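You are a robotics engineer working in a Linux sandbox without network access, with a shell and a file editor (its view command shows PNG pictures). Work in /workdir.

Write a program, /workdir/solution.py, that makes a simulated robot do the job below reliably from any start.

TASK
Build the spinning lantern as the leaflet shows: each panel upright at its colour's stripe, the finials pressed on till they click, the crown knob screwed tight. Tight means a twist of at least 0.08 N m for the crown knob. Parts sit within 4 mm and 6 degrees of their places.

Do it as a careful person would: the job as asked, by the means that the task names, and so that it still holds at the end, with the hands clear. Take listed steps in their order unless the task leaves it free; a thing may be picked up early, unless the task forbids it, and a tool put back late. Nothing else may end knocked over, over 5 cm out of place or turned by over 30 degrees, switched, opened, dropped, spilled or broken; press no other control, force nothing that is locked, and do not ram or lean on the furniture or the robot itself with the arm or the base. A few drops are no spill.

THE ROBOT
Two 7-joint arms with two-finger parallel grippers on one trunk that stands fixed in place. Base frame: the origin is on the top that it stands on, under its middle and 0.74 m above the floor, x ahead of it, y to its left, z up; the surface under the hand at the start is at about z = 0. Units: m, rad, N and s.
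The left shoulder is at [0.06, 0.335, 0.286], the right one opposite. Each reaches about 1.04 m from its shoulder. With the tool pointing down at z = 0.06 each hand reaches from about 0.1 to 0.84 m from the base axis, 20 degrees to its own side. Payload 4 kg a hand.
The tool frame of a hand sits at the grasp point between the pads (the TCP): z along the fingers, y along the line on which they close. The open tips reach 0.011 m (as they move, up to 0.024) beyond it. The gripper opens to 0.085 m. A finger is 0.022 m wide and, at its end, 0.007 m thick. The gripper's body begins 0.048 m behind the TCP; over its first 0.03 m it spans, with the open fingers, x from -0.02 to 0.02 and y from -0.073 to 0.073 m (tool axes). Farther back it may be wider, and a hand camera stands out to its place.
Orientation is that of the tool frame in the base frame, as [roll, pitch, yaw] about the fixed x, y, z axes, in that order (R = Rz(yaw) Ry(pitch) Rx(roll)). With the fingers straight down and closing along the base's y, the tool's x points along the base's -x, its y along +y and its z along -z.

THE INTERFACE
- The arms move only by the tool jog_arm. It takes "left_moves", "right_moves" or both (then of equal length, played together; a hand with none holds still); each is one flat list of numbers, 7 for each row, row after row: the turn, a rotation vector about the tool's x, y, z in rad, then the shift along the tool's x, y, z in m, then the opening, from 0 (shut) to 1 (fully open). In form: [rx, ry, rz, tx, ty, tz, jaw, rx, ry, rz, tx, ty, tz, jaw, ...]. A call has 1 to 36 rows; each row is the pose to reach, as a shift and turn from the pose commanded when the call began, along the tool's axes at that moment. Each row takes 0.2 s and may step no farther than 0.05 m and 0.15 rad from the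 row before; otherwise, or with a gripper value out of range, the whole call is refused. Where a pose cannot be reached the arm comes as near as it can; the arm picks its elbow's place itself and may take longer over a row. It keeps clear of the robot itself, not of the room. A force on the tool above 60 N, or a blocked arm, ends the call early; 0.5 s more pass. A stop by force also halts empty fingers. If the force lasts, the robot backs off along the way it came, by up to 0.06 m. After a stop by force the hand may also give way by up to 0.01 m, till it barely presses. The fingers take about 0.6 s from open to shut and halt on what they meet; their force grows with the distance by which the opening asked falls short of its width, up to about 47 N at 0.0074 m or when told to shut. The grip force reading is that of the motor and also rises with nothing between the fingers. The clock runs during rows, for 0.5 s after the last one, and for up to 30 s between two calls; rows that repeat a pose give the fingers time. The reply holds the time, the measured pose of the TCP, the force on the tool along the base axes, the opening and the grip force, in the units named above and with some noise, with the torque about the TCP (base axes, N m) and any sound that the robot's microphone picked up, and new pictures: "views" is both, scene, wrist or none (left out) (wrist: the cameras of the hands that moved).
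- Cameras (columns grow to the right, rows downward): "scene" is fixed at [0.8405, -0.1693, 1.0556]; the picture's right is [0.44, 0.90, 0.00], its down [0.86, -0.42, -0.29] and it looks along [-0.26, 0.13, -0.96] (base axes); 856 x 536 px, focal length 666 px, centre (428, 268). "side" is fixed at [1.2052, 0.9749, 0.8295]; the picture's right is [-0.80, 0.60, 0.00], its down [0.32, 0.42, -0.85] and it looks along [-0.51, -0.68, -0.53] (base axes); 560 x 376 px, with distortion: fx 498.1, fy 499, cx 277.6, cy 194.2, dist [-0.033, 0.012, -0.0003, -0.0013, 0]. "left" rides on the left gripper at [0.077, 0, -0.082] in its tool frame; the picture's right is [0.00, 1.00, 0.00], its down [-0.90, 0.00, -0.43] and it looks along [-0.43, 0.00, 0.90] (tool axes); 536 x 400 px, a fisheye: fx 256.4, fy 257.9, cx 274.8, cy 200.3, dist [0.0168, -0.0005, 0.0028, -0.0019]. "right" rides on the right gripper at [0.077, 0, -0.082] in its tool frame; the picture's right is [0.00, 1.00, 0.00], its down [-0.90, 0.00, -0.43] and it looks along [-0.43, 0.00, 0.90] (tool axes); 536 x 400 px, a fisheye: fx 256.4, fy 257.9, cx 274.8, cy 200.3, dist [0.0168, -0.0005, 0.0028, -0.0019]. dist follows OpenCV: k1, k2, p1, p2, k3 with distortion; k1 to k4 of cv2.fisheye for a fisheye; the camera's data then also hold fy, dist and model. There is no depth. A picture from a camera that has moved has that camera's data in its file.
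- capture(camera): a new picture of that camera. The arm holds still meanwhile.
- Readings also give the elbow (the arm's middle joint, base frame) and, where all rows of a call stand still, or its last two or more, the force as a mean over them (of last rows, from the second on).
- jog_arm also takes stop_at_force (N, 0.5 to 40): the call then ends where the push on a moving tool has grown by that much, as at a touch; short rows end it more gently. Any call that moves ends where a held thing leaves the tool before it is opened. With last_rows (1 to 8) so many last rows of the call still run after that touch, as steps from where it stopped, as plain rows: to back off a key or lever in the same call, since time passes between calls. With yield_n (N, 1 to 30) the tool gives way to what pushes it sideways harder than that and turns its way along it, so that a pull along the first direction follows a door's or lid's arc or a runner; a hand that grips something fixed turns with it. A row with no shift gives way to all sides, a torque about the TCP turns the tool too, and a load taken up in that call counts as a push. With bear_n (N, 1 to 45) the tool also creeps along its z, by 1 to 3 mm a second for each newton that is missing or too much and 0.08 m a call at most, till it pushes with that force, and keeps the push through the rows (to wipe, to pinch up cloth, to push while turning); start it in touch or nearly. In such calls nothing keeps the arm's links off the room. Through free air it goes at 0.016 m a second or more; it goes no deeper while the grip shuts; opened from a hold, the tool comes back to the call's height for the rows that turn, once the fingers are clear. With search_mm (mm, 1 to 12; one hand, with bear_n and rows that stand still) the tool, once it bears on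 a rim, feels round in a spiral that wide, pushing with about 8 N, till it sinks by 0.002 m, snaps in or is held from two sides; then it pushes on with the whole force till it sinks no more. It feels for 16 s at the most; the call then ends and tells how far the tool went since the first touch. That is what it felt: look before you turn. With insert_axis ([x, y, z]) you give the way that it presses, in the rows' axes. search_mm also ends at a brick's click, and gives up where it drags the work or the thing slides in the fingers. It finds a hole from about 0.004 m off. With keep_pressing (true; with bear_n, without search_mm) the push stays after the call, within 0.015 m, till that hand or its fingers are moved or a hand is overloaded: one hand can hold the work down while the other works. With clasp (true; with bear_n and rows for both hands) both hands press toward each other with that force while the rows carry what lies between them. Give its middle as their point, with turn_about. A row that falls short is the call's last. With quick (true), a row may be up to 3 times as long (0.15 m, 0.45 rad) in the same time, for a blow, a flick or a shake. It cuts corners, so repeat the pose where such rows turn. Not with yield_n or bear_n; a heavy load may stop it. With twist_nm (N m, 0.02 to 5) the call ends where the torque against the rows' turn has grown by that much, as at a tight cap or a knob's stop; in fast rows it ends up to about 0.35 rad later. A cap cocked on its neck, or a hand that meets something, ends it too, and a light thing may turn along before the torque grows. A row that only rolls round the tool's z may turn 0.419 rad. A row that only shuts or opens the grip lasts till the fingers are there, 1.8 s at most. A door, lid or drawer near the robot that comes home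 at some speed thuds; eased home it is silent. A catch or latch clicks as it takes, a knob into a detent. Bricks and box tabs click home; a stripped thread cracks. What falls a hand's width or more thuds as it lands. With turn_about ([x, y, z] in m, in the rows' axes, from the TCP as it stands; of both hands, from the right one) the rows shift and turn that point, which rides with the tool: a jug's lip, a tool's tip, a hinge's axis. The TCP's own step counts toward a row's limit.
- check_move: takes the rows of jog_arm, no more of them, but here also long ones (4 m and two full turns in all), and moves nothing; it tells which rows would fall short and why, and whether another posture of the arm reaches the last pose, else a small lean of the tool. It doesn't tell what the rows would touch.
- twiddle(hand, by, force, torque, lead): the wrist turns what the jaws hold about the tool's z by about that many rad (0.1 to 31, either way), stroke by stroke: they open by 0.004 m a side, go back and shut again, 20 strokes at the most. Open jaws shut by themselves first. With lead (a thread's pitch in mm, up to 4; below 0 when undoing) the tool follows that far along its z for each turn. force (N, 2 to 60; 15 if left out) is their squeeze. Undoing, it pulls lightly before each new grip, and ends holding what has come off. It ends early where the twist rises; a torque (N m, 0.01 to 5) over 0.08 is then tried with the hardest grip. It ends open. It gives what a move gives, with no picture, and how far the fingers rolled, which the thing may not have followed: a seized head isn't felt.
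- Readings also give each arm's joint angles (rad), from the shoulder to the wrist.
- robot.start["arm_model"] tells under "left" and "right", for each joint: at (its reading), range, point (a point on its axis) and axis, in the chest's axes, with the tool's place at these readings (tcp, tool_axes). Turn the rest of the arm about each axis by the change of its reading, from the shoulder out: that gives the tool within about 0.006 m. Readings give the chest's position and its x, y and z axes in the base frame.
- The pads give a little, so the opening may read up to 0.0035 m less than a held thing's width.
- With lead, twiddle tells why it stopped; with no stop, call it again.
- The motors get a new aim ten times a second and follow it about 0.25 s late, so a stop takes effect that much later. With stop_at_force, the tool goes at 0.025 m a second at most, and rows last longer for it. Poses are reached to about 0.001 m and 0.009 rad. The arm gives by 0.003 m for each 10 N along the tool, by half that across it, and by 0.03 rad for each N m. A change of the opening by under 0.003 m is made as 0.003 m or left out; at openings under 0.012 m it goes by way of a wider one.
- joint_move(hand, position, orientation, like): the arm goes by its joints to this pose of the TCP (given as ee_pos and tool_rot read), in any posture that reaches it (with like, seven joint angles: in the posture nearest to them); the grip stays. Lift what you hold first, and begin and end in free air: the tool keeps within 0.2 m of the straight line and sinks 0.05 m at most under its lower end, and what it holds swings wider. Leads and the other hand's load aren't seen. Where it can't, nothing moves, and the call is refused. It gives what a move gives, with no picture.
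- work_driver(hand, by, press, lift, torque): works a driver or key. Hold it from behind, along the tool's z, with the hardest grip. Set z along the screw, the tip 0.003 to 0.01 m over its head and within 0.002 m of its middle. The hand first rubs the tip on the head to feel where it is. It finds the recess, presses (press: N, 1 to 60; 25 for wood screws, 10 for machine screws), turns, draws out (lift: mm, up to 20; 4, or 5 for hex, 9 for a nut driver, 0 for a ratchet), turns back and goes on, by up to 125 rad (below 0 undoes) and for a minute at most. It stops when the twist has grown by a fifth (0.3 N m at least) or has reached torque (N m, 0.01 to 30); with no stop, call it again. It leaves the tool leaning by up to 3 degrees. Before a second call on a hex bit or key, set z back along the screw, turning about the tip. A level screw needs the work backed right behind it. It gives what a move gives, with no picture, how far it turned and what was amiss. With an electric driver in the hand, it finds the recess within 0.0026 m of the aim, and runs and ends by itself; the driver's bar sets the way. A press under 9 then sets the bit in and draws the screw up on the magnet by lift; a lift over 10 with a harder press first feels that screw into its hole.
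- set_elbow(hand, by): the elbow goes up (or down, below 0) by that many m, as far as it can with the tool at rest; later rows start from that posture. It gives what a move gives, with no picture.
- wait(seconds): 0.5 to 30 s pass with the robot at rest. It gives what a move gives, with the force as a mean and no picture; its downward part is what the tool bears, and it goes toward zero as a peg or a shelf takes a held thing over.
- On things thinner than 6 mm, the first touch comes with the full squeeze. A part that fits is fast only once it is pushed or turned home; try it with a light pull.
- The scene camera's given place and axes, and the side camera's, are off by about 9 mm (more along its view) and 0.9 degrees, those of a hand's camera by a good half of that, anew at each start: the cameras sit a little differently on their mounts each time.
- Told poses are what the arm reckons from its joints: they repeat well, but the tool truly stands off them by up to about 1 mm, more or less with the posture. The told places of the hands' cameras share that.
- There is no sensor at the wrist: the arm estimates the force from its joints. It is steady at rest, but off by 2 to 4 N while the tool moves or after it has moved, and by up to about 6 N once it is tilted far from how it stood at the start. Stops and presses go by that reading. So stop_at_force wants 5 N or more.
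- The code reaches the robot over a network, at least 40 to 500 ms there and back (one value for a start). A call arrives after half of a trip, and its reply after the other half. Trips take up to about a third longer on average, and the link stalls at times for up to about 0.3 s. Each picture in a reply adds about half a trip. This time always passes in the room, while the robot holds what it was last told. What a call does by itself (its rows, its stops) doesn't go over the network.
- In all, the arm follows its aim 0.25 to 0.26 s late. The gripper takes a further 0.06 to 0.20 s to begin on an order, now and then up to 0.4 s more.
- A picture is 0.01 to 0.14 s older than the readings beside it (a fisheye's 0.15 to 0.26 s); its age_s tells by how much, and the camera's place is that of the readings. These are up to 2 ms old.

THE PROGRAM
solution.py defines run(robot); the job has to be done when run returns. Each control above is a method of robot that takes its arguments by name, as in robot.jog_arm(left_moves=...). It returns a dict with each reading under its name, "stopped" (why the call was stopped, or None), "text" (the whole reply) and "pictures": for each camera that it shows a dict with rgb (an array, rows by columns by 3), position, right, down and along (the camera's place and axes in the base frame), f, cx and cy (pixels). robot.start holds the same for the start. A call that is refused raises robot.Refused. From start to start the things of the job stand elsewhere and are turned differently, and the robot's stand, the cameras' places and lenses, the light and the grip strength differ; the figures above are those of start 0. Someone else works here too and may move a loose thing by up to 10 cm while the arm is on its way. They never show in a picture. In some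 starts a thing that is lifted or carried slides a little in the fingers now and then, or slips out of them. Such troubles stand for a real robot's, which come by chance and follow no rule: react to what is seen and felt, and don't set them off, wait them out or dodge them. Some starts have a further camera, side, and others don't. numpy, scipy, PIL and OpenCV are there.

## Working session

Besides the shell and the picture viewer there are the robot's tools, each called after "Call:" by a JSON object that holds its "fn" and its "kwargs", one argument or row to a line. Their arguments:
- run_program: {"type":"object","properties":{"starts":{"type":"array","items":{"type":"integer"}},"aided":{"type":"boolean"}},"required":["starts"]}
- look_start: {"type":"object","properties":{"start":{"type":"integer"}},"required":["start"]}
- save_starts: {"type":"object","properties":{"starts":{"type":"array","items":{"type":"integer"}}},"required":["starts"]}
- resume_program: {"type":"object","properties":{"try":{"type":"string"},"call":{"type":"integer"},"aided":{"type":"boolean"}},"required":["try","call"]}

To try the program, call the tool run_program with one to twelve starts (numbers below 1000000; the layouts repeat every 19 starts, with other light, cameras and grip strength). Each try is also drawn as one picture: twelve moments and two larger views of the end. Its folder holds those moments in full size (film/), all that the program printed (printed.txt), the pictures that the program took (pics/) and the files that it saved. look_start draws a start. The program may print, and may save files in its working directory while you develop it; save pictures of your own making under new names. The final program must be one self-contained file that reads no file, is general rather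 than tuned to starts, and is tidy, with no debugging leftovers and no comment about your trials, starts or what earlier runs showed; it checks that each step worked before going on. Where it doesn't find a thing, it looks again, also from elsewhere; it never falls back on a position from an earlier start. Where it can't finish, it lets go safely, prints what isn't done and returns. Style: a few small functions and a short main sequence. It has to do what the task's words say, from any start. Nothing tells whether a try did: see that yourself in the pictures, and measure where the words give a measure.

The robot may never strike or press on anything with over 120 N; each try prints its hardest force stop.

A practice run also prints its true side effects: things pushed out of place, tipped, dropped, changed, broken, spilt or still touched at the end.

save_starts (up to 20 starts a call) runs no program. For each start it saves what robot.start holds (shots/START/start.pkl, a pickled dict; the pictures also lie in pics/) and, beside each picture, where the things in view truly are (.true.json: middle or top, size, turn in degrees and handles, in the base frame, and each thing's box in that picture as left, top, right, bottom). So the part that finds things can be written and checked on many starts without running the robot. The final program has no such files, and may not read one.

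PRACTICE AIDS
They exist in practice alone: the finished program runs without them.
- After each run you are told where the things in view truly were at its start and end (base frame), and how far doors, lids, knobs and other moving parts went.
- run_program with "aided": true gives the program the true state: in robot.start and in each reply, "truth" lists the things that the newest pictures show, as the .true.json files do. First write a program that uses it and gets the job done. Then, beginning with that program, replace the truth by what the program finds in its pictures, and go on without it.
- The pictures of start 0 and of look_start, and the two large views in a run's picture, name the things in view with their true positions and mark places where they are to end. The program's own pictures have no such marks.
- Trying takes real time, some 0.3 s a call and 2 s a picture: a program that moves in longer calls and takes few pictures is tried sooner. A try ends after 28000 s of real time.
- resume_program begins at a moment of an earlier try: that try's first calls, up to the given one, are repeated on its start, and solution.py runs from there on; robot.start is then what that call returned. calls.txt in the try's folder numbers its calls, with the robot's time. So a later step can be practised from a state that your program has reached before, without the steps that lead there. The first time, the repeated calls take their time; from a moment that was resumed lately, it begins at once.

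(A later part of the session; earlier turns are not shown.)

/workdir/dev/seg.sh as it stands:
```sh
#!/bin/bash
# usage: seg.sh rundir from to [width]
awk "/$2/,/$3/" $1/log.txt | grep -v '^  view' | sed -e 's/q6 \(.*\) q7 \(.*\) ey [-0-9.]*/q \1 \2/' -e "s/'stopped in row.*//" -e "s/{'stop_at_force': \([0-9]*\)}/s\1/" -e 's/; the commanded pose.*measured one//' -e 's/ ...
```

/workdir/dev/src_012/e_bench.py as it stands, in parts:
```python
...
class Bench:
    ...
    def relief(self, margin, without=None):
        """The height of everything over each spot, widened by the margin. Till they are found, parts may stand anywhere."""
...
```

View /tmp/a.png

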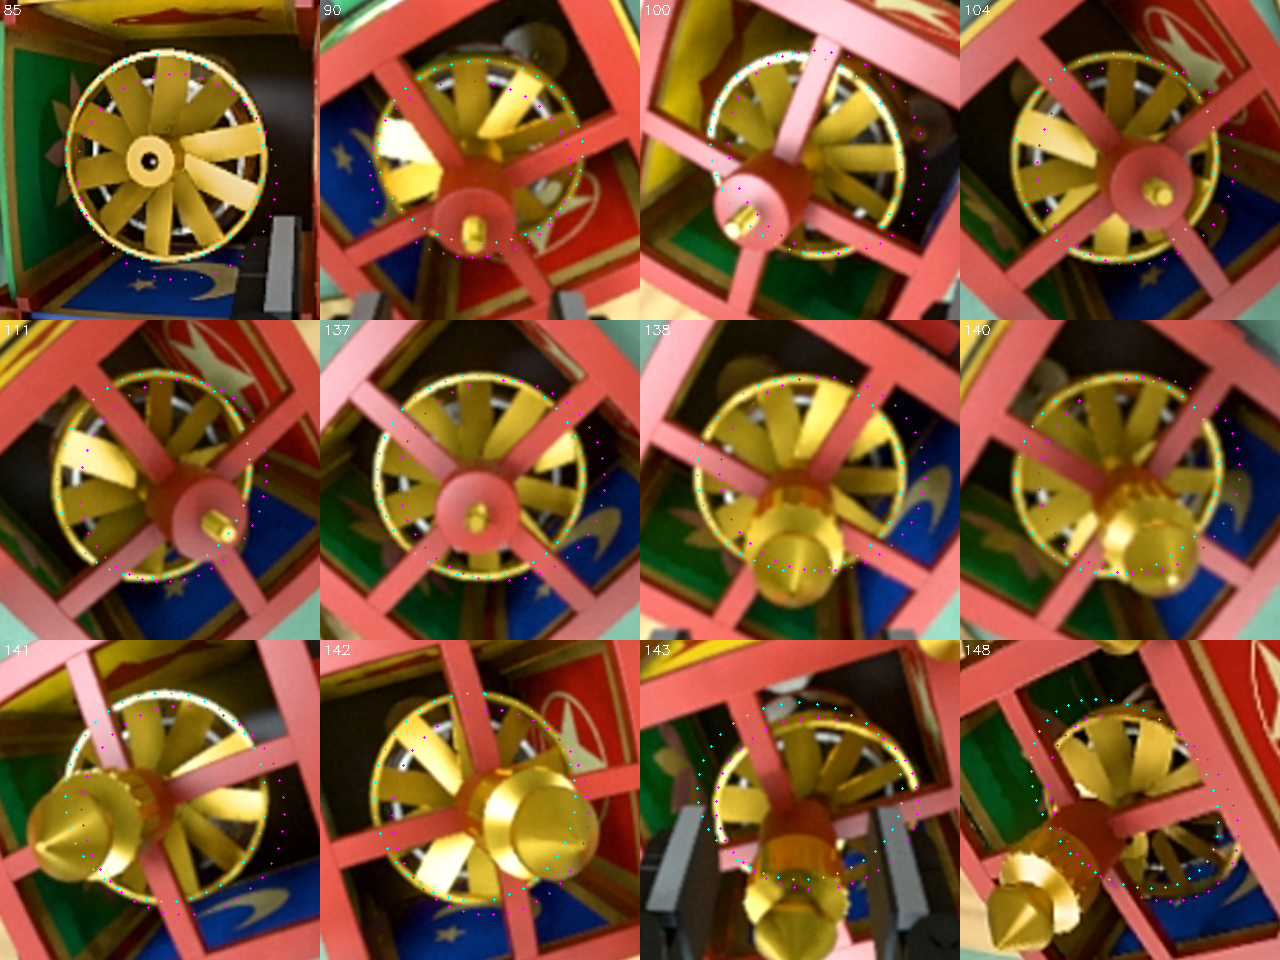

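```bash
cd /workdir; dev/seg.sh runs/012_start29 'STEP 17 ' 'STEP 18 ' 230 | head -90
```

```text
STEP 17 finial call 383 cpu 91 wall 1641
PICK finial right cost 10.34 grip [19.1 0.0 21.1 | -0.0 -128.0 -0.0] at [387.4 -31.8 8.0 | -32.3 -85.7 -32.3] goal [480.4 356.3 10.5 | -14.1 -14.1 -89.2]
l #384 play9  t 742.9 p [0.4491 0.3701 0.34  ] err [-0.9 -0.1 0.0 | -0.1 0.0 -0.0] gap 0.0 35.3 F [ 2.7  0.  -0.3] q 1.4 0.2  
r #385 play23  t 748.1 p [ 0.3711 -0.017   0.294 ] err [0.2 0.4 -1.2 | -0.0 0.0 -0.1] gap 0.0282 0.1 F [ 0.5 -0.7 -0.1] q 1.8 0.7  
fit sight finial v118 sup 0.00/0 d [0.0 0.0 0.0 | -0.0 0.0 -0.0] at [387.4 -31.8 8.0 | -32.3 -85.7 -32.3]
! not sighted
r #387 play27  t 754.5 p [ 0.4693 -0.075   0.1901] err [-0.7 -0.3 -0.1 | -0.2 -0.1 -0.0] gap 0.0282 0.1 F [0.5 0.1 0.5] q 1.1 -0.8  
r #389 play4  t 756.1 p [0.4697 0.0252 0.1908] err [-0.3 -0.5 -0.8 | 0.0 0.1 -0.0] gap 0.0282 0.1 F [ 0.3 -0.3  0.7] q 1.2 -1.0  
r #391 play3  t 757.5 p [ 0.4697 -0.0252  0.1902] err [-0.3 -0.1 -0.2 | 0.2 0.1 0.1] gap 0.0282 0.0 F [0.2 0.8 0.8] q 1.1 -0.9  
found finial [388.3 -31.7 10.2 | -104.2 37.8 104.2] 0.9
PICK finial right cost 10.34 grip [19.1 0.0 21.1 | -0.0 -128.0 -0.0] at [388.3 -31.7 8.0 | -31.2 -86.0 -31.2] goal [480.4 356.3 10.5 | -14.1 -14.1 -89.2]
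r #393 play27  t 765.0 p [ 0.3719 -0.0183  0.2932] err [0.0 -0.2 -0.0 | -0.3 -0.0 0.1] gap 0.0282 0.1 F [ 2.1 -0.2  0.3] q 1.7 0.7  
fit sight finial v122 sup 0.00/0 d [0.0 0.0 0.0 | -0.0 -0.0 0.0] at [388.3 -31.7 8.0 | -31.2 -86.0 -31.2]
r #395 play7  t 767.2 p [ 0.3719 -0.0179  0.0622] err [0.1 0.1 -0.3 | -0.1 0.6 0.2] gap 0.0282 0.0 F [2.7 0.7 1.3] q 1.4 0.3  
r #396 play8 s8 t 769.5 p [ 0.3727 -0.0183  0.0274] err [-0.7 0.3 0.1 | 0.3 0.5 0.1] gap 0.0282 0.1 F [ 2.8 -0.7  3. ] q 1.4 0.3  
r #397 play1  t 771.0 p [ 0.3725 -0.0183  0.0274] err [-0.5 0.2 -0.0 | -0.0 0.2 -0.1] gap 0.016 25.3 F [ 2.2 -0.7  1.3] q 1.4 0.3  
r #398 play6  t 772.8 p [ 0.3721 -0.0185  0.0623] err [-0.3 -0.2 -0.0 | -0.1 -0.1 -0.1] gap 0.016 26.0 F [ 0.8 -0.1 -1.6] q 1.4 0.3  
l #399 play2  t 773.9 p [0.4501 0.3689 0.3397] err [0.1 1.1 0.3 | 0.0 0.0 -0.0] gap 0.0 35.4 F [ 2.9 -0.5  0.8] q 1.4 0.2  
r #400 play36  t 780.5 p [0.4661 0.2902 0.2928] err [0.0 0.0 0.0 | -0.0 -0.0 -0.0] gap 0.016 25.8 F [-0.4 -1.2 -0.8] q 1.2 0.4 stopped in row 30 (right hand): the arm was blocked (hand on the other arm) {'stops so far': 1, 
r #401 play2  t 781.5 p [0.4659 0.2892 0.3122] err [-1.1 -0.3 0.0 | 0.6 -0.7 0.1] gap 0.016 25.9 F [0.7 0.2 0.6] q 1.3 0.5  {'stops so far': 1}
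l #402 play2  t 782.6 p [0.4678 0.3824 0.3437] err [0.0 0.0 0.0 | 0.0 0.0 -0.0] gap 0.0 35.0 F [0.2 0.9 1. ] q 1.5 0.2  {'stops so far': 1}
TEXT left joints allow a turn about the tool's z of: [2.967, -4.014] | stops so far: 1 [-0.17, 0.14, 0.04]
l #403 play2  t 783.6 p [0.4672 0.3835 0.3633] err [-0.5 -1.2 0.4 | -0.0 0.1 0.0] gap 0.0 34.9 F [ 1.   3.6 -2.9] q 1.5 0.2  {'stops so far': 1}
l #404 play2  t 784.6 p [0.45   0.3706 0.3407] err [0.0 -0.6 -0.7 | -0.1 0.2 0.2] gap 0.0 35.6 F [ 1.7  1.1 -2.4] q 1.4 0.2  {'stops so far': 1}
r #405 play13  t 786.4 p [0.4719 0.3182 0.2668] err [0.0 0.0 -0.0 | -0.0 -0.0 0.0] gap 0.016 25.5 F [-2.1 -2.   4.4] q 0.9 0.4 stopped in row 6 (right hand): the force on the tool passed its limit at 63 N (the readings are from af
r #406 play2  t 787.5 p [0.472  0.318  0.2848] err [-1.4 -0.0 1.4 | 0.2 -0.3 -0.1] gap 0.016 25.7 F [-0.3  0.5 -0.2] q 0.9 0.4  {'stops so far': '2, the hardest at 63 N'}
l #407 play2  t 788.5 p [0.447  0.3809 0.3124] err [-0.0 0.0 -0.0 | -0.0 0.0 -0.0] gap 0.0 34.8 F [ 0.6  1.3 -1.1] q 1.4 0.2  {'stops so far': '2, the hardest at 63 N'}
TEXT left joints allow a turn about the tool's z of: [2.967, -4.014] | stops so far: 2, the hardest at 63 N [-0.19, 0.23, -0.25]
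l #408 play2  t 789.6 p [0.4465 0.3806 0.331 ] err [-0.4 0.4 1.4 | 0.1 -0.0 -0.1] gap 0.0 35.3 F [ 0.9  3.9 -2.7] q 1.4 0.2  {'stops so far': '2, the hardest at 63 N'}
l #409 play2  t 790.6 p [0.4503 0.3724 0.3366] err [0.3 -2.4 3.4 | -0.2 -0.6 -0.4] gap 0.0 34.8 F [ 2.7  8.8 -8.8] q 1.4 0.2  {'stops so far': '2, the hardest at 63 N'}
r #410 play10  t 793.2 p [0.4805 0.3446 0.0652] err [0.2 0.1 0.3 | -0.1 0.1 -0.1] gap 0.016 25.8 F [ 1.6 -0.7 -0.6] q 0.7 0.4  {'stops so far': '2, the hardest at 63 N'}
r #411 play14 s6 t 796.8 p [0.4811 0.3447 0.036 ] err [0.4 0.7 0.1 | -0.2 0.1 -0.0] gap 0.016 25.8 F [0.3 0.3 2.5] q 0.7 0.4 TOUCH row 14 {'stops so far': '2, the hardest at 63 N', 
stood at -0.1
r #412 play1  t 797.9 p [0.4811 0.3446 0.0359] err [0.3 0.7 0.2 | -0.2 0.1 -0.0] gap 0.0269 0.1 F [0.3 0.2 1.8] q 0.7 0.4  {'stops so far': '2, the hardest at 63 N'}
r #413 play4  t 799.3 p [0.4806 0.3446 0.0829] err [0.3 0.2 0.1 | -0.1 0.1 -0.1] gap 0.0269 0.0 F [-0.7  0.   0. ] q 0.7 0.4  {'stops so far': '2, the hardest at 63 N'}
PICK finial left cost 0.15 grip [0.0 -0.0 27.5 | -180.0 0.0 0.0] at [480.4 355.9 8.0 | 0.0 0.0 0.0] goal [489.2 154.6 142.4 | -0.0 -0.0 -22.0]
r #414 play22  t 804.7 p [ 0.4486 -0.3703  0.34  ] err [-1.4 0.3 0.0 | 0.2 0.1 0.3] gap 0.0269 0.0 F [ 1.1  0.3 -0.6] q 1.4 -0.1  {'stops so far': '2, the hardest at 63 N'}
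l #415 play7  t 806.7 p [0.4819 0.3542 0.0892] err [1.5 1.7 -4.7 | -0.0 0.4 0.2] gap 0.0282 0.0 F [1.  0.  1.1] q 0.7 0.3  {'stops so far': '2, the hardest at 63 N'}
fit sight finial v123 sup 0.99/35 d [0.6 -1.0 0.1 | 0.0 -0.2 0.6] at [481.0 354.9 8.1 | 0.0 -0.2 0.6]
fit both finial v123 sup 0.99/35 d [0.7 -1.0 0.1 | 0.0 -0.4 2.4] at [481.1 354.9 8.1 | 0.0 -0.4 2.4]
l #417 play2  t 807.9 p [0.4821 0.3544 0.0746] err [1.2 0.5 0.0 | -0.1 0.0 0.3] gap 0.0282 0.0 F [ 1.  -0.5  1. ] q 0.7 0.3  {'stops so far': '2, the hardest at 63 N'}
l #418 play8 s8 t 810.1 p [0.4813 0.3541 0.0352] err [0.4 0.8 0.3 | -0.1 0.0 0.2] gap 0.0282 0.1 F [1.7 0.6 2. ] q 0.6 0.4  {'stops so far': '2, the hardest at 63 N'}
l #419 play1  t 811.3 p [0.4813 0.3546 0.0355] err [0.4 0.3 0.0 | -0.1 0.0 -0.3] gap 0.0157 26.0 F [1.7 0.7 1.8] q 0.6 0.4  {'stops so far': '2, the hardest at 63 N'}
l #420 play6  t 813.1 p [0.4819 0.3547 0.0746] err [1.0 0.2 0.0 | -0.1 0.0 -0.3] gap 0.0157 26.0 F [-0.1  1.5 -1.9] q 0.7 0.3  {'stops so far': '2, the hardest at 63 N'}
l #421 play15  t 816.8 p [0.4567 0.1665 0.1991] err [-0.0 1.1 0.7 | 0.1 0.1 -0.2] gap 0.0157 25.7 F [2.2 0.9 0. ] q 1.0 0.1  {'stops so far': '2, the hardest at 63 N'}
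fit lantern plinth v124 sup 0.55/558 d [-0.4 -0.5 0.1 | -0.0 0.0 -0.1] at [550.8 108.1 -0.0 | -0.0 -0.0 -82.1]
fit load finial v124 sup 0.92/27 d [0.1 0.1 0.2 | 0.0 0.0 -0.0] at [456.6 166.7 171.9 | 0.1 -0.1 -21.8]
in hand change [0.1 -0.1 -0.2 | 0.0 -0.0 0.0] first 0.92
fit host post v124 sup 0.58/18 d [0.0 0.2 -0.0 | -0.3 0.0 -0.1] at [488.7 154.9 10.2 | -0.3 0.3 -82.0]
offsets [[1.0, 0.1, -0.0]]
l #423 play7  t 820.0 p [0.4904 0.1545 0.1955] err [0.5 0.1 0.2 | 0.2 -0.1 0.1] gap 0.0157 26.6 F [ 1.6  1.6 -0.7] q 1.1 0.1  {'stops so far': '2, the hardest at 63 N'}
l #424 play15 s8 t 823.4 p [0.4903 0.1541 0.1707] err [0.8 0.4 0.1 | 0.2 -0.1 0.1] gap 0.0157 26.2 F [1.5 1.5 1.6] q 1.0 0.1 TOUCH row 14 {'stops so far': '2, the hardest at 63 N', 
height 1.0 lateral [ 1.3845 -0.6419]
l #425 play1  t 824.5 p [0.4903 0.1541 0.1705] err [0.8 0.4 0.3 | 0.2 -0.1 0.1] gap 0.0269 0.1 F [1.6 1.6 0.8] q 1.0 0.1  {'stops so far': '2, the hardest at 63 N'}
l #426 play4  t 825.9 p [0.4897 0.1545 0.2154] err [0.1 0.3 -0.3 | 0.2 -0.1 0.1] gap 0.0269 0.1 F [ 2.8  1.5 -2.2] q 1.1 0.1  {'stops so far': '2, the hardest at 63 N'}
fit lantern plinth v125 sup 0.58/786 d [0.1 0.1 0.0 | 0.0 0.0 0.1] at [550.9 108.0 0.0 | 0.0 0.0 -81.9]
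fit placed finial v125 sup 0.90/23 d [0.1 0.4 -0.1 | 0.0 0.1 -0.0] at [489.1 154.9 142.3 | 0.1 0.1 -82.1]
l #428 play1  t 828.3 p [0.4897 0.1544 0.2152] err [0.1 0.3 0.0 | 0.2 -0.0 0.1] gap 0.0 35.0 F [ 2.7  1.4 -2.4] q 1.1 0.1  {'stops so far': '2, the hardest at 63 N'}
l #429 play2  t 829.4 p [0.4889 0.1546 0.1965] err [0.3 0.3 0.3 | 0.0 -0.1 0.1] gap 0.0 35.3 F [ 0.8  0.  -0.1] q 1.1 0.1  {'stops so far': '2, the hardest at 63 N'}
l #430 play7 s8 t 831.5 p [0.4894 0.1544 0.189 ] err [0.8 0.2 0.1 | 0.1 0.1 0.1] gap 0.0 34.2 F [0.6 1.6 0.6] q 1.0 0.1 TOUCH row 7  {'stops so far': '2, the hardest at 63 N', 
tip at 0.2
l #431 play17 s16 t 833.4 p [0.4892 0.1549 0.189 ] err [0.5 -0.2 -0.2 | 0.0 0.4 0.1] gap 0.0 34.3 F [0.5 1.7 1.6] q 1.0 0.1 TOUCH row 6  {'stops so far': '2, the hardest at 63 N', 
l #432 play17 s24 t 835.6 p [0.4892 0.1547 0.1877] err [0.7 0.0 0.2 | 0.1 0.5 0.1] gap 0.0 33.8 F [0.6 1.8 1.7] q 1.0 0.1 TOUCH row 8  {'heard': 'snap', 'stops so far': '2, the hardest at 63 N', 
l #433 play2  t 836.7 p [0.4884 0.1549 0.2131] err [-0.3 0.2 0.7 | 0.2 0.1 0.1] gap 0.0 35.5 F [ 0.3  2.9 -0.9] q 1.1 0.1  {'stops so far': '2, the hardest at 63 N'}
STEP 18 crown knob call 433 cpu 96 wall 1839
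```

```bash
cd /workdir; dev/seg.sh runs/012_start29 'STEP 16 ' 'STEP 17 ' 230 | head -50; grep -h -A12 'fit load finial' runs/012_start*/log.txt | grep -E 'in hand change|height|TOUCH' | head -0; for k in 20 21 24 25 27 28 29 30; do echo "== $k"; awk '/^STEP 14/,/^STEP 18/' runs/012_start$k/log.txt | grep -E 'in hand change|height|offsets' | sed -e 's/   in hand change//' -e 's/first//' | paste - - - | cut -c1-170; done
```

```text
STEP 16 finial call 332 cpu 81 wall 1437
PICK finial left cost 0.16 grip [0.0 0.0 27.5 | 178.5 23.5 -0.0] at [654.3 382.8 8.0 | 0.0 0.0 -3.9] goal [505.0 45.4 142.6 | -0.0 0.0 -51.9]
l #333 play10  t 650.4 p [0.6547 0.3825 0.083 ] err [0.3 0.4 1.5 | -0.2 0.0 0.4] gap 0.0282 0.1 F [-0.3  1.7 -0.9] q 1.1 0.1  
fit sight finial v105 sup 0.99/37 d [0.5 0.2 0.0 | -0.0 -0.1 -1.4] at [654.9 382.9 8.0 | 0.0 -0.1 -5.3]
fit both finial v105 sup 0.97/93 d [0.4 0.1 -0.1 | 0.0 -0.2 0.8] at [654.7 382.9 7.9 | 0.1 -0.2 -3.0]
l #335 play2  t 651.6 p [0.6549 0.383  0.0756] err [0.3 -0.1 -1.1 | 0.3 0.0 -0.2] gap 0.0282 0.0 F [1.5 3.1 0.2] q 1.1 0.1  
l #336 play8 s8 t 653.8 p [0.6548 0.3832 0.0357] err [0.2 -0.3 -0.2 | 0.3 0.0 -0.2] gap 0.0282 0.1 F [1.7 2.6 1.6] q 1.0 0.1  
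l #337 play1  t 655.5 p [0.6549 0.3832 0.0358] err [0.3 -0.3 -0.3 | 0.3 0.0 -0.2] gap 0.0157 25.9 F [1.8 2.6 1.7] q 1.0 0.1  
l #338 play6  t 657.3 p [0.6551 0.3824 0.0748] err [0.4 0.5 -0.3 | 0.3 0.0 -0.2] gap 0.0157 26.1 F [ 0.   2.3 -1.9] q 1.1 0.1  
r #339 play8  t 659.7 p [ 0.4507 -0.3708  0.3409] err [0.7 0.8 -0.9 | 0.1 0.1 -0.0] gap 0.0141 0.0 F [ 0.5  1.6 -1.1] q 1.4 -0.1  
l #340 play22  t 664.7 p [0.4778 0.0666 0.2005] err [0.2 -0.6 -0.1 | -0.1 0.1 -0.1] gap 0.0157 26.0 F [ 0.7  1.5 -3. ] q 1.1 0.2  
fit lantern plinth v106 sup 0.63/943 d [-0.2 -0.3 -0.3 | 0.0 0.0 -0.0] at [551.3 107.8 -0.2 | -0.0 -0.0 -81.9]
fit load finial v106 sup 0.80/26 d [-2.9 -0.8 -5.1 | -0.5 1.8 0.0] at [475.2 68.5 167.6 | 0.2 1.8 -51.8]
in hand change [-2.6 -0.0 5.1 | -0.0 -1.8 -0.0] first 0.71
fit host post v106 sup 0.67/27 d [-0.1 0.1 -0.0 | -0.0 0.0 -0.1] at [504.4 45.8 9.9 | 0.0 0.0 -81.9]
offsets [[0.1, 0.1, -0.0]]
l #342 play7  t 668.1 p [0.5073 0.0439 0.2016] err [0.9 -0.2 -0.3 | 0.2 0.0 -0.1] gap 0.0157 25.8 F [ 0.7  2.2 -1.6] q 1.1 0.2  
l #343 play16 s8 t 671.4 p [0.5073 0.0442 0.1797] err [0.7 -0.4 0.1 | 0.2 0.0 -0.1] gap 0.0157 25.9 F [2.1 0.2 1.9] q 1.1 0.2 TOUCH row 13 {
height 4.5 lateral [ 0.9366 -0.022 ]
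fit lantern plinth v107 sup 0.65/814 d [0.1 0.4 0.1 | 0.0 0.0 -0.0] at [551.7 107.7 -0.1 | 0.0 0.0 -81.9]
fit load finial v107 sup 0.58/27 d [-0.3 0.1 0.4 | -0.0 0.1 -0.0] at [505.5 45.9 147.1 | 0.2 0.0 -51.8]
in hand change [-0.3 -0.1 -0.4 | 0.0 -0.1 0.0] first 0.53
! caught; now height 4.7
l #345 play4  t 673.9 p [0.5069 0.044  0.2012] err [0.5 -0.0 -0.2 | 0.2 0.0 -0.1] gap 0.0157 25.1 F [ 0.2  0.9 -1. ] q 1.1 0.2  
l #346 play7  t 676.0 p [0.4793 0.0649 0.205 ] err [0.4 -0.2 -0.0 | -0.3 -0.1 -0.2] gap 0.0157 25.7 F [0.4 0.8 0.9] q 1.1 0.2  
fit lantern plinth v108 sup 0.63/924 d [0.3 -0.2 0.0 | -0.0 -0.0 0.0] at [551.6 107.4 -0.1 | -0.0 -0.0 -81.9]
fit load finial v108 sup 0.77/28 d [-1.5 -0.5 -3.3 | -0.2 0.6 0.0] at [475.9 67.3 169.0 | -0.2 0.7 -51.7]
in hand change [-1.6 0.1 3.3 | -0.0 -0.6 -0.0] first 0.74
fit host post v108 sup 0.61/25 d [-0.2 0.1 -0.0 | -0.0 -0.0 -0.1] at [504.7 45.4 10.1 | -0.0 0.0 -81.9]
offsets [[0.2, 0.2, -0.0]]
l #348 play7  t 679.3 p [0.5087 0.0431 0.2046] err [0.6 -0.4 -0.1 | -0.1 0.1 -0.1] gap 0.0157 26.0 F [-0.9  2.4 -0.3] q 1.1 0.2  
l #349 play16 s8 t 683.1 p [0.5085 0.0424 0.1792] err [0.9 0.2 0.1 | -0.1 0.2 -0.1] gap 0.0157 24.8 F [1.1 1.8 0.5] q 1.1 0.2 TOUCH row 16 {
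height 0.8 lateral [ 0.7115 -0.5241]
l #350 play1  t 684.3 p [0.5083 0.0435 0.1794] err [0.1 -0.6 -0.1 | -0.1 0.2 -0.1] gap 0.0269 0.0 F [1.4 2.  1.4] q 1.0 0.2  {'heard': 'thud'}
l #351 play3  t 685.6 p [0.5083 0.0435 0.2152] err [0.0 -0.6 0.1 | -0.1 0.2 -0.1] gap 0.0269 0.1 F [0.6 2.  0.3] q 1.1 0.2  
fit lantern plinth v109 sup 0.62/756 d [-0.0 0.2 -0.1 | 0.0 0.0 0.1] at [551.8 107.5 -0.2 | 0.0 0.0 -81.8]
fit placed finial v109 sup 0.04/22 d [-0.0 0.0 0.0 | -0.0 -0.0 0.0] at [504.9 45.3 142.4 | -0.0 -0.0 -81.9]
l #353 play3  t 687.7 p [0.4785 0.0029 0.2252] err [0.5 -0.1 0.0 | 0.2 -0.2 -0.1] gap 0.0269 0.1 F [ 0.9  2.  -0.7] q 1.3 0.1  
fit lantern plinth v110 sup 0.68/745 d [-0.1 0.0 0.0 | 0.0 0.0 0.0] at [551.8 107.6 -0.1 | 0.0 0.0 -81.8]
fit placed finial v110 sup 0.03/20 d [0.0 -0.1 0.0 | 0.0 0.0 0.0] at [504.8 45.2 142.4 | 0.0 -0.0 -81.9]
l #355 play4  t 690.1 p [0.5384 0.0838 0.2355] err [-0.2 -0.7 -0.3 | 0.1 -0.2 -0.1] gap 0.0269 0.2 F [-1.1  3.  -1. ] q 1.3 0.2  
fit lantern plinth v111 sup 0.60/764 d [-0.1 -0.2 0.0 | 0.0 -0.0 0.0] at [551.6 107.6 -0.1 | 0.0 0.0 -81.8]
fit placed finial v111 sup 0.02/20 d [0.0 0.0 -0.0 | -0.0 0.0 0.0] at [504.9 45.2 142.4 | -0.0 -0.0 -81.9]
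! not confirmed
l #357 play9  t 693.9 p [0.4507 0.3704 0.3398] err [0.7 -0.4 0.2 | -0.1 -0.1 -0.0] gap 0.0269 0.0 F [-0.2  2.6 -0.5] q 1.4 0.2  
r #358 play10  t 696.5 p [ 0.4703 -0.0059  0.1904] err [0.3 -0.6 -0.4 | 0.1 -0.0 -0.1] gap 0.0141 0.0 F [-0.7  0.  -0.1] q 1.2 -1.0  
r #360 play4  t 698.1 p [0.4695 0.0937 0.1902] err [-0.5 -0.2 -0.2 | 0.1 -0.0 -0.1] gap 0.0141 0.1 F [-1.   0.1 -0.9] q 1.3 -1.1  
r #362 play7  t 700.3 p [0.5282 0.0433 0.1915] err [-0.1 0.2 -0.5 | 0.2 -0.0 -0.1] gap 0.0141 0.1 F [ 0.5 -0.2  0. ] q 1.4 -1.0  
found finial [387.4 -31.8 8.4 | -103.2 38.9 103.3] 0.83
PICK finial left cost 0.16 grip [0.0 0.0 27.5 | 178.5 23.5 -0.0] at [651.8 430.8 8.0 | -0.0 0.0 1.8] goal [505.1 45.3 142.4 | 0.0 -0.0 -51.8]
== 20
 [0.4 -0.1 -0.1 | 0.0 0.2 -0.0]  0.48	   offsets [[-0.1, 0.7, 0.0]]	   height 1.2 lateral [0.0578 0.1538]
 [0.4 -0.1 -0.3 | -0.0 0.3 0.0]  0.91	   offsets [[0.7, 1.2, -0.0]]	   height 1.8 lateral [ 0.7833 -0.2322]
 [0.4 -0.1 -0.2 | 0.0 0.2 -0.0]  0.92	   offsets [[0.2, 0.1, -0.0]]	   height 1.0 lateral [-0.0378  0.0561]
 [-0.2 -0.0 0.5 | 0.0 -0.3 0.0]  0.70	   offsets [[1.0, -0.4, -0.0]]	   height 0.8 lateral [ 0.9327 -0.3184]
== 21
 [0.2 -0.0 0.4 | -0.0 -0.0 -0.0]  0.51	   offsets [[-0.2, -0.1, 0.0]]	   height 0.7 lateral [ 1.3116 -0.8758]
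 [-0.1 -0.0 -0.3 | 0.0 0.3 0.0]  0.99	   offsets [[-0.7, 0.2, 0.0]]	   height 1.0 lateral [-0.0983 -0.4552]
 [0.0 0.0 0.0 | -0.0 -0.0 0.0]  0.88	   offsets [[-1.5, 1.1, 0.0]]	   height 0.7 lateral [ 0.1302 -0.1173]
 [0.7 -0.1 -0.2 | -0.0 1.2 0.0]  0.97	   offsets [[-1.2, -0.1, 0.0]]	   height 0.7 lateral [ 0.3    -0.1245]
== 24
 [-0.4 0.8 -0.4 | -0.1 -0.6 -0.0]  0.73	   offsets [[-1.4, -0.8, -0.0]]	   height 1.3 lateral [ 0.0487 -1.0963]
 [0.3 1.0 -1.1 | -0.1 0.3 -0.0]  0.96	   offsets [[0.7, -1.0, -0.0]]	   height 1.6 lateral [ 0.4444 -0.4508]
 [0.2 0.9 -1.1 | -0.1 0.1 -0.0]  0.83	   offsets [[-0.4, -1.1, -0.0]]	   height 1.8 lateral [ 0.4608 -1.2106]
 [0.3 0.9 -0.9 | -0.1 0.2 -0.0]  0.94	   offsets [[1.2, 0.5, -0.0]]	   height 2.6 lateral [0.5429 0.1423]
== 25
 [-0.3 -0.4 1.2 | 0.0 -1.5 0.0]  0.43	   offsets [[-0.8, 0.3, -0.0]]	   height 0.6 lateral [-0.0468 -0.0595]
 [0.1 -0.1 0.4 | 0.0 -0.7 -0.0]  0.89	   offsets [[-0.5, -0.6, -0.0]]	   height 1.4 lateral [-0.0517 -0.376 ]
 [-0.8 -0.2 0.8 | 0.0 -1.2 0.0]  0.86	   offsets [[-0.0, -0.6, -0.0]]	   height 0.1 lateral [ 0.772  -1.2974]
 [-0.2 -0.1 -0.2 | 0.0 -1.0 -0.0]  0.91	   offsets [[0.5, -0.1, -0.0]]	   height 1.5 lateral [ 1.1859 -0.3133]
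== 27
 [0.3 0.5 0.9 | -0.0 0.0 0.0]  0.64	   offsets [[0.4, -0.2, -0.0]]	   height 0.2 lateral [ 1.1171 -0.3071]
 [-0.9 0.4 2.5 | -0.0 -1.1 -0.0]  0.77	   offsets [[0.0, -0.2, 0.0]]	   height -1.0 lateral [ 0.2918 -0.5835]
 [0.2 0.3 -0.0 | -0.0 0.1 -0.0]  0.87	   offsets [[0.0, -0.8, -0.0]]	   height 1.3 lateral [ 0.6661 -0.4375]
 [-0.5 0.3 0.8 | -0.0 -0.3 -0.0]  0.82	   offsets [[0.5, -0.9, -0.0]]	   height 0.6 lateral [ 0.9085 -0.3008]
== 28
 [-0.3 -0.1 0.2 | 0.0 -0.1 -0.0]  0.79	   offsets [[0.3, 0.2, -0.0]]	   height 1.3 lateral [ 0.6338 -0.0928]
 [-0.2 -0.5 0.0 | 0.0 -0.2 0.0]  0.95	   offsets [[-0.4, 1.0, 0.0]]	   height 0.5 lateral [1.065  0.4251]
 [0.7 -0.5 0.2 | 0.0 0.2 -0.0]  0.89	   offsets [[-1.4, -1.7, 0.0]]	   height 1.6 lateral [-0.7262 -1.1954]
 [-0.8 -0.5 1.4 | 0.0 -1.4 -0.0]  0.78	   offsets [[-1.4, -0.8, 0.0]]	   height -0.3 lateral [-0.9661 -0.8009]
== 29
 [-2.4 -0.1 5.0 | 0.0 -1.7 0.0]  0.49	   offsets [[0.3, -0.1, -0.0]]	   height 1.2 lateral [ 0.4624 -0.4257]
 [-0.2 -0.1 0.4 | 0.0 -0.2 0.0]  0.84	   offsets [[-0.2, 0.3, 0.0]]	   height 0.7 lateral [ 0.1744 -0.2625]
 [-2.6 -0.0 5.1 | -0.0 -1.8 -0.0]  0.71	   offsets [[0.1, 0.1, -0.0]]	   height 4.5 lateral [ 0.9366 -0.022 ]
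 [-0.3 -0.1 -0.4 | 0.0 -0.1 0.0]  0.53	  ! caught; now height 4.7	 [-1.6 0.1 3.3 | -0.0 -0.6 -0.0]  0.74
   offsets [[0.2, 0.2, -0.0]]	   height 0.8 lateral [ 0.7115 -0.5241]	 [-2.3 -0.0 5.6 | 0.0 -1.6 -0.0]  0.71
   offsets [[-0.1, 0.3, 0.0]]	   height -4.2 lateral [-0.1156  0.2022]	 [0.1 -0.1 -0.2 | 0.0 -0.0 0.0]  0.92
   offsets [[1.0, 0.1, -0.0]]	   height 1.0 lateral [ 1.3845 -0.6419]	
== 30
 [-0.0 0.1 -0.1 | -0.0 0.1 -0.0]  0.70	   offsets [[-0.1, -0.3, -0.0]]	   height 1.1 lateral [ 0.2464 -0.5315]
 [0.3 0.1 -0.2 | -0.0 0.7 -0.0]  0.96	   offsets [[-0.3, -0.7, -0.0]]	   height 1.3 lateral [ 0.2752 -0.5095]
 [-0.4 0.1 0.2 | 0.0 -0.5 -0.0]  0.90	   offsets [[0.2, -0.0, -0.0]]	   height 0.8 lateral [ 1.0103 -0.5148]
 [0.2 0.1 0.2 | -0.0 -0.1 -0.0]  0.81	   offsets [[-0.2, -0.4, -0.0]]	   height 1.3 lateral [ 0.5363 -0.0744]
```

```bash
cd /workdir
for k in 22 44; do echo "== $k"; grep -B9 -A1 '^SLIP' runs/012_start$k/log.txt | grep -v '^  view' | cut -c1-200 | sed 's/err.*gap/gap/'; done; echo; grep -H -E '^SLIP|grab failed' runs/01*/log.txt | cut -c1-140; echo; for f in runs/012*/log.txt; do awk -v f=$f '/^STEP/{s=$2" "$3" "$4} /in hand change/{gsub(/\[/,"");z=$6; if(z>1.8||z<-1.8) print substr(f,10,8),s,$0}' $f; done | cut -c1-110
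```

```text
== 22
  fit sight blue panel v61 sup 0.96/133 d [-0.6 -0.0 0.0 | -0.2 0.6 -0.0] at [480.3 -328.3 8.0 | 0.1 -1.4 3.6]
  fit both blue panel v61 sup 0.90/512 d [-0.5 -0.2 0.0 | -0.1 0.5 0.0] at [480.5 -328.4 8.0 | 0.2 -1.5 3.7]
    r #188 play2  t 363.1 p [ 0.4756 -0.3293  0.1576] gap 0.0147 0.1 F [ 0.9 -1.1 -0.8] q6 0.9 q7 -1.1 ey -0.23  
    r #189 play9 {'stop_at_force': 8} t 365.5 p [ 0.4774 -0.3292  0.1171] gap 0.0147 0.1 F [ 1.4  0.9 -0.5] q6 0.8 q7 -1.0 ey -0.23  
    r #190 play1  t 366.5 p [ 0.4772 -0.3291  0.1171] gap 0.0028 31.3 F [ 1.3  0.9 -0.4] q6 0.8 q7 -1.0 ey -0.23  
    r #191 play7  t 368.5 p [ 0.4761 -0.3296  0.1578] gap 0.0028 31.4 F [-0.4 -0.6 -3.7] q6 0.9 q7 -1.1 ey -0.23  
    l #192 play10  t 371.2 p [0.449  0.371  0.3404] gap 0.029 0.1 F [-0.3  0.4 -0.6] q6 1.4 q7 0.1 ey 0.33  
    r #193 play35  t 376.8 p [ 0.508  -0.1292  0.2921] gap 0.0 30.5 F [ 0.3  1.1 -1.5] q6 1.4 q7 0.7 ey -0.23 stopped in row 26 (right hand): the held thing left the t
SLIP blue panel [508.0 -129.2 292.1 | -157.3 -86.9 -0.1]
    r #194 play1  t 377.8 p [ 0.5079 -0.129   0.2919] gap 0.0147 0.0 F [ 0.   1.  -1.3] q6 1.4 q7 0.7 ey -0.23  
== 44
    r #203 play29  t 452.3 p [ 0.5329 -0.2946  0.166 ] gap 0.0139 0.0 F [ 1.3  0.5 -0.8] q6 1.0 q7 1.3 ey -0.38  
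  fit sight green panel v67 sup 0.90/137 d [-0.3 -0.1 0.0 | -0.2 -0.0 -0.1] at [535.3 -275.3 8.0 | -0.4 -1.5 -0.1]
  fit both green panel v67 sup 0.87/499 d [0.2 0.1 0.0 | 0.0 -0.3 -0.1] at [535.7 -275.0 8.0 | -0.1 -1.8 -0.0]
    r #205 play2  t 454.1 p [ 0.5314 -0.2946  0.1584] gap 0.0139 0.0 F [-0.6  1.2 -0.9] q6 0.9 q7 1.2 ey -0.38  
    r #206 play9 {'stop_at_force': 8} t 456.8 p [ 0.532  -0.2953  0.118 ] gap 0.0139 0.1 F [-0.5  1.9  0.4] q6 0.8 q7 1.2 ey -0.38  
    r #207 play1  t 458.1 p [ 0.5323 -0.2954  0.1183] gap 0.0027 29.7 F [-0.5  1.9  0.6] q6 0.8 q7 1.2 ey -0.38  
    r #208 play7  t 460.4 p [ 0.531  -0.2953  0.1589] gap 0.0027 29.6 F [-0.2  1.9 -2.2] q6 0.9 q7 1.3 ey -0.38  
    r #209 play22  t 463.9 p [ 0.5152 -0.1397  0.2925] gap 0.0 28.1 F [ 0.   0.3 -2.9] q6 1.4 q7 0.3 ey -0.29 stopped in row 14 (right hand): the held thing left the
SLIP green panel [515.2 -139.7 292.5 | 165.1 69.1 0.4]
    r #210 play1  t 465.6 p [ 0.5153 -0.1394  0.2925] gap 0.0148 0.1 F [-0.2  0.9 -1.4] q6 1.4 q7 0.3 ey -0.29  

runs/012_start21/log.txt:SLIP finial [603.5 120.2 198.0 | -175.5 39.1 -0.1]
runs/012_start22/log.txt:SLIP blue panel [508.0 -129.2 292.1 | -157.3 -86.9 -0.1]
runs/012_start30/log.txt:  ! grab failed
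runs/012_start44/log.txt:SLIP green panel [515.2 -139.7 292.5 | 165.1 69.1 0.4]

start20/ 10 green panel    in hand change -0.7 -0.1 1.9 | -0.1 0.4 0.2] first 0.74
start20/ 18 crown knob    in hand change -1.8 -0.3 2.7 | -0.1 1.9 0.0] first 0.69
start21/ 0 tea light    in hand change -1.4 0.1 2.4 | -0.2 2.3 -0.0] first 0.88
start21/ 0 tea light    in hand change -1.7 0.1 2.1 | -0.1 -0.8 -0.0] first 0.86
start21/ 1 tea light    in hand change -0.6 0.2 1.9 | 0.1 -0.9 0.0] first 0.93
start22/ 0 tea light    in hand change -1.6 0.2 1.9 | -0.1 0.4 -0.0] first 0.85
start22/ 0 tea light    in hand change -4.7 0.2 5.9 | -0.1 -3.3 -0.0] first 0.79
start24/ 1 tea light    in hand change -2.7 -0.0 2.3 | -0.0 -0.1 -0.0] first 0.78
start24/ 12 red panel    in hand change 1.5 -0.7 3.5 | -0.6 -0.9 -0.0] first 0.73
start27/ 1 tea light    in hand change -1.7 0.1 1.9 | -0.1 1.5 0.0] first 0.88
start27/ 10 green panel    in hand change 1.0 0.3 -1.9 | -0.2 -0.2 -0.2] first 0.90
start27/ 15 finial call    in hand change -0.9 0.4 2.5 | -0.0 -1.1 -0.0] first 0.77
start28/ 18 crown knob    in hand change -1.6 -0.4 2.3 | -0.1 -0.1 0.0] first 0.74
start29/ 1 tea light    in hand change -1.5 0.1 4.0 | -0.1 1.1 -0.0] first 0.89
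start29/ 12 red panel    in hand change 1.6 0.1 3.6 | 0.1 3.4 0.1] first 0.84
start29/ 14 finial call    in hand change -2.4 -0.1 5.0 | 0.0 -1.7 0.0] first 0.49
start29/ 16 finial call    in hand change -2.6 -0.0 5.1 | -0.0 -1.8 -0.0] first 0.71
start29/ 16 finial call    in hand change -1.6 0.1 3.3 | -0.0 -0.6 -0.0] first 0.74
start29/ 16 finial call    in hand change -2.3 -0.0 5.6 | 0.0 -1.6 -0.0] first 0.71
start29/ 18 crown knob    in hand change -2.1 0.1 2.6 | -0.0 -3.2 -0.0] first 0.48
start29/ 18 crown knob    in hand change -2.3 -0.3 4.5 | -0.0 -5.0 0.0] first 0.56
start30/ 0 tea light    in hand change -0.6 0.3 2.1 | -0.0 -0.2 -0.0] first 0.86
start30/ 3 drum call    in hand change 0.4 -0.0 -4.7 | -0.4 -1.4 -0.0] first 0.74
start30/ 3 drum call    in hand change -0.3 0.1 -4.1 | 0.0 -2.0 0.0] first 0.76
start30/ 3 drum call    in hand change 0.3 0.1 -4.2 | 0.1 -1.9 -0.0] first 0.76
start30/ 3 drum call    in hand change 0.7 0.0 -4.3 | -0.2 -1.8 -0.0] first 0.76
start32/ 0 tea light    in hand change -1.0 -0.9 1.9 | 0.1 0.8 0.0] first 0.92
start32/ 6 post call    in hand change 1.0 -0.2 -1.9 | -0.4 0.3 -0.0] first 0.80
start32/ 8 post call    in hand change 1.8 -0.2 -1.9 | -0.3 -0.7 0.0] first 0.88
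start44/ 0 tea light    in hand change -1.4 0.1 2.0 | 0.1 1.6 -0.0] first 0.79
start44/ 1 tea light    in hand change -1.3 -0.1 2.3 | 0.0 1.5 0.0] first 0.81
start44/ 9 blue panel    in hand change 1.3 -0.0 6.6 | 0.2 -3.1 0.0] first 0.67
start44/ 9 blue panel    in hand change 2.5 0.1 5.2 | -0.0 -0.6 -0.0] first 0.91
```

```bash
cd /workdir; ls -d runs/00[789]*| tr '\n' ' '; ls runs/009_*start0 runs/009* 2>/dev/null | head -30; ls dev
```

```text
runs/007_start0 runs/007_start14 runs/007_start7 runs/008_start20 runs/008_start21 runs/008_start22 runs/008_start23 runs/008_start24 runs/008_start25 runs/008_start27 runs/008_start28 runs/008_start29 runs/008_start30 runs/008_start31 runs/008_start32 runs/009_start21 runs/009_start22 runs/009_start23 runs/009_start24 runs/009_start25 runs/009_start30 runs/009_start40 runs/009_start41 runs/009_start42 runs/009_start43 runs/009_start44 runs/009_start45 runs/009_start21:
calls.txt
film.png
log.txt
printed.txt
solution.py

runs/009_start22:
calls.txt
film.png
log.txt
printed.txt
solution.py

runs/009_start23:
calls.txt
film.png
log.txt
printed.txt
solution.py

runs/009_start24:
calls.txt
film.png
log.txt
printed.txt
solution.py

runs/009_start25:
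calls.txt
base0.py
build.sh
cal.pkl
collect.py
corr0.pkl
crop.py
dbg.py
dv.py
ld.py
mock.py
mont.py
resume.sh
seg.sh
show.py
src_008
src_012
sum.sh
v0.py
```

```bash
cd /workdir; head -c 1500 runs/009_start22/log.txt; echo; cat runs/009_start22/printed.txt | head -30; sed -n '/def run/,$p' runs/009_start22/solution.py | tail -70
```

```text
    r #1 play11  t 2.8 p [ 0.4196 -0.3803  0.3598] err [-0.1 -0.5 0.2 | -0.1 0.0 -0.1] gap 0.0851 0.0 F [ 0.7  1.4 -1.6] q6 1.5 q7 2.2 ey -0.37  
    l #2 play11  t 5.6 p [0.4201 0.3804 0.3602] err [-0.4 0.1 -0.2 | 0.0 -0.2 -0.1] gap 0.0851 0.1 F [ 0.3  0.7 -0.5] q6 1.5 q7 2.2 ey 0.36  
    l #3 play16  t 10.3 p [0.4505 0.4603 0.3201] err [0.5 -0.3 -0.1 | -0.1 -0.2 -0.0] gap 0.0851 0.0 F [ 1.   0.4 -0.9] q6 1.4 q7 0.3 ey 0.37  
    r #4 play18  t 14.6 p [ 0.676  -0.1877  0.0976] err [0.7 0.0 -0.3 | 0.1 0.1 -0.1] gap 0.0465 0.1 F [ 0.7  0.  -0.8] q6 0.8 q7 0.1 ey -0.28  
    r #5 play7 {'stop_at_force': 8} t 17.5 p [ 0.6752 -0.1883  0.043 ] err [-0.4 0.3 0.2 | 0.1 -0.0 -0.1] gap 0.0458 0.0 F [ 0.8 -1.6  2.2] q6 0.7 q7 0.1 ey -0.28  
    r #6 play1  t 19.2 p [ 0.6752 -0.1882  0.0434] err [-0.3 0.2 -0.2 | 0.1 -0.0 -0.1] gap 0.029 37.1 F [ 0.6 -1.3  2.5] q6 0.7 q7 0.1 ey -0.28  
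    r #7 play4  t 20.6 p [ 0.6756 -0.1877  0.0734] err [0.3 -0.1 -0.1 | 0.1 -0.0 -0.1] gap 0.029 36.9 F [-0.3  0.  -1.9] q6 0.8 q7 0.1 ey -0.28  
    r #8 play5  t 22.4 p [ 0.6753 -0.1878  0.2134] err [-0.1 -0.1 -0.2 | 0.1 -0.0 -0.1] gap 0.029 36.3 F [ 0.2 -1.1 -1.3] q6 1.1 q7 0.1 ey -0.29  
    r #9 play8  t 24.9 p [ 0.6754 -0.1876  0.2124] err [-0.1 -0.3 0.8 | 0.1 -0.0 -0.1] gap 0.029 36.5 F [-0.4 -0.7 -0.9] q6 1.1 q7 0.1 ey -0.29  
    r #10 play6  t 26.8 p [ 0.6752 -0.1882  0.0831] err [-0.3 0.2 0.1 | 0.1 -0.0 -0.1] gap 0.029 37.1 F [ 0.7 -0.3 -1.9] q6 0.8 q7 0.1 ey -0.28  
N 1 tea light t19 
    r #1
def restore(bench,d):
    CALLS[0]=d['calls']; NV[0]=d['nv']; T=[Thing(ALLP[n],p) for n,p in d['things']]
    bench.loose,bench.built=T[:d['nloose']],T[d['nloose']:]; bench.plinth=bench.built[0]; bench.ground=d['ground'].astype(np.float32); bench.tray=d['tray']
    for a,e in zip(bench.arms,d['arms']): a.__dict__.update(e)
    bench.seats=leaflet(bench)
    for s in bench.seats:
        for p,i in d['seats']:
            if i is not None and T[i].part is s.part and np.linalg.norm((p-s.pose)[:3,3])<.005: s.thing=T[i]
RESUME=None
T0=time.time()
def run(robot):
    bench=Bench(Counted(robot))
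    if RESUME: restore(bench,pickle.loads(zlib.decompress(base64.b64decode(RESUME))))
    try: build(bench)
    except Exception:
        log(traceback.format_exc()); print(traceback.format_exc()[-400:])
    log('END wall %.0f'%(time.time()-T0))

NAMES={'battery tea light':LIGHT,'lantern spindle':SPINDLE,'picture drum':DRUM,'vane wheel':VANE,'grooved post':POST,'roof frame':ROOF,'corner finial':FINIAL,**{k+' lantern panel':v for k,v in PANELS.items()}}
def things_of(tr):
    tr=tr['things'] if isinstance(tr,dict) and 'things' in tr else tr
    if isinstance(tr,dict): tr=[t for v in tr.values() for t in (v['things'] if isinstance(v,dict) else v)]
    return tr
def run(robot):
    bench=Bench(Counted(robot)); R,L=bench.arms
    R.rest=hand_pose((0.45,-0.38,0.34),np.pi)
    for arm in bench.arms: arm.move(raised(arm.aim, max(0, 0.3 - arm.aim[2, 3])), hand_pose((0.42, 0.38 * arm.side, 0.36), 60 * DEG * arm.side))
    tr=things_of(robot.capture(camera='scene')['truth'])
    tr+= [t for t in things_of(robot.start['truth']) if not any(np.linalg.norm(np.subtract(t['centre'],u['centre']))<.01 for u in tr)]
    for t in tr:
        if t['name']=='lantern plinth': bench.plinth=Thing(PLINTH,shift(*t['centre'][:2])@turn(z=t['yaw']*DEG)); bench.built=[bench.plinth]
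        if t['name'] in NAMES and t['tilt']<6:
            p=NAMES[t['name']]; yaw=t['yaw']*DEG
            if p in PANELS.values() and t['size'][0]>t['size'][1]: yaw+=np.pi/2
            th=Thing(p,shift(*t['centre'][:2],p.level if p.racked else max(0,t['foot_top_z'][0]))@turn(z=yaw)); th.name=t['name']; bench.loose.append(th)
    bench.add_racks()
    order=[LIGHT,SPINDLE,DRUM,VANE,POST,*PANELS.values(),ROOF,FINIAL]
    todo=sorted(bench.loose,key=lambda t:order.index(t.part))
    def where(arm,th,near):
        tr=things_of(robot.capture(camera=arm.name)['truth'])
        c=[t for t in tr if t['name']==th.name]
        if not c: return None
        return min(c,key=lambda t:np.linalg.norm(np.array(t['centre'])-near))
    n=0
    for th in todo+todo[:9]:
        if th not in bench.loose: continue
        try:
            n+=1; part=th.part; plan=plan_carry(bench,th,th.pose); arm=plan.arm; hand=th.pose@plan.grip
            arm.opening=min(part.width+PLAY,WIDEST); bench.travel(arm,raised(hand,part.size[2]-part.tips+0.03))
            t0=where(arm,th,th.middle)
            if t0 is None: log('N',n,part.name,'unseen'); continue
            c0=np.array(t0['centre'])
            if np.linalg.norm((c0-th.middle)[:2])>.004:
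                log('N',n,part.name,'MOVED',((c0-th.middle)*1e3).round(),t0['yaw'],t0['tilt']); th.pose=shift(*(c0-th.middle)[:2])@th.pose; continue
            arm.feel((hand,8*MM)); arm.grip(part.width-4*MM if part is DRUM else 0)
            if not arm.holds(part): log('N',n,part.name,'MISS',arm.gap); arm.grip(part.width+PLAY); arm.move(raised(hand,.08)); continue
            local=apply(inv(arm.pose),c0); out=[]; top=raised(hand,0.17); side=shift(0,-0.12*arm.side)@top; lost=False; tg=arm.reply['time']
            for label,goals,step in (('lift',[raised(hand,.03)],.012),('high',[top],.045),('carry',[side,top],.045),('low',[raised(hand,.04)],.03)):
                arm.heard=''; arm.move(*goals,step=step); t=where(arm,th,apply(arm.pose,local))
                if t is None: t=min([u for u in things_of(robot.capture(camera='scene')['truth']) if u['name']==th.name] or [None],key=lambda u:0)
                d=None if t is None else ((apply(inv(arm.pose),t['centre'])-local)*1e3).round().astype(int)
                if d is None or np.abs(d).max()>1 or t['tilt']>2 or not arm.holds(part): out.append('%s %.1fs d%s tilt %s gap %.1f %s'%(label,arm.reply['time']-tg,d,t and t['tilt'],arm.gap*1e3,arm.heard))
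                if not arm.holds(part): lost=True; out.append('LOST at %s from %s'%(t and t['centre'],c0)); break
            log('N',n,part.name,'t%.0f'%tg,' ; '.join(out))
            if lost:
                bench.loose.remove(th); arm.move(raised(arm.aim,max(0,.3-arm.aim[2,3]))); continue
            back=shift(*((c0-t['centre'])*(1,1,0)))@raised(hand,.04); arm.move(back); arm.feel((raised(back,-.042),4*MM),force=6)
            arm.grip(part.width+PLAY); arm.move(raised(arm.aim,.075),step=.03)
        except Exception: log(traceback.format_exc()); break
    log('END wall %.0f'%(time.time()-T0))
```

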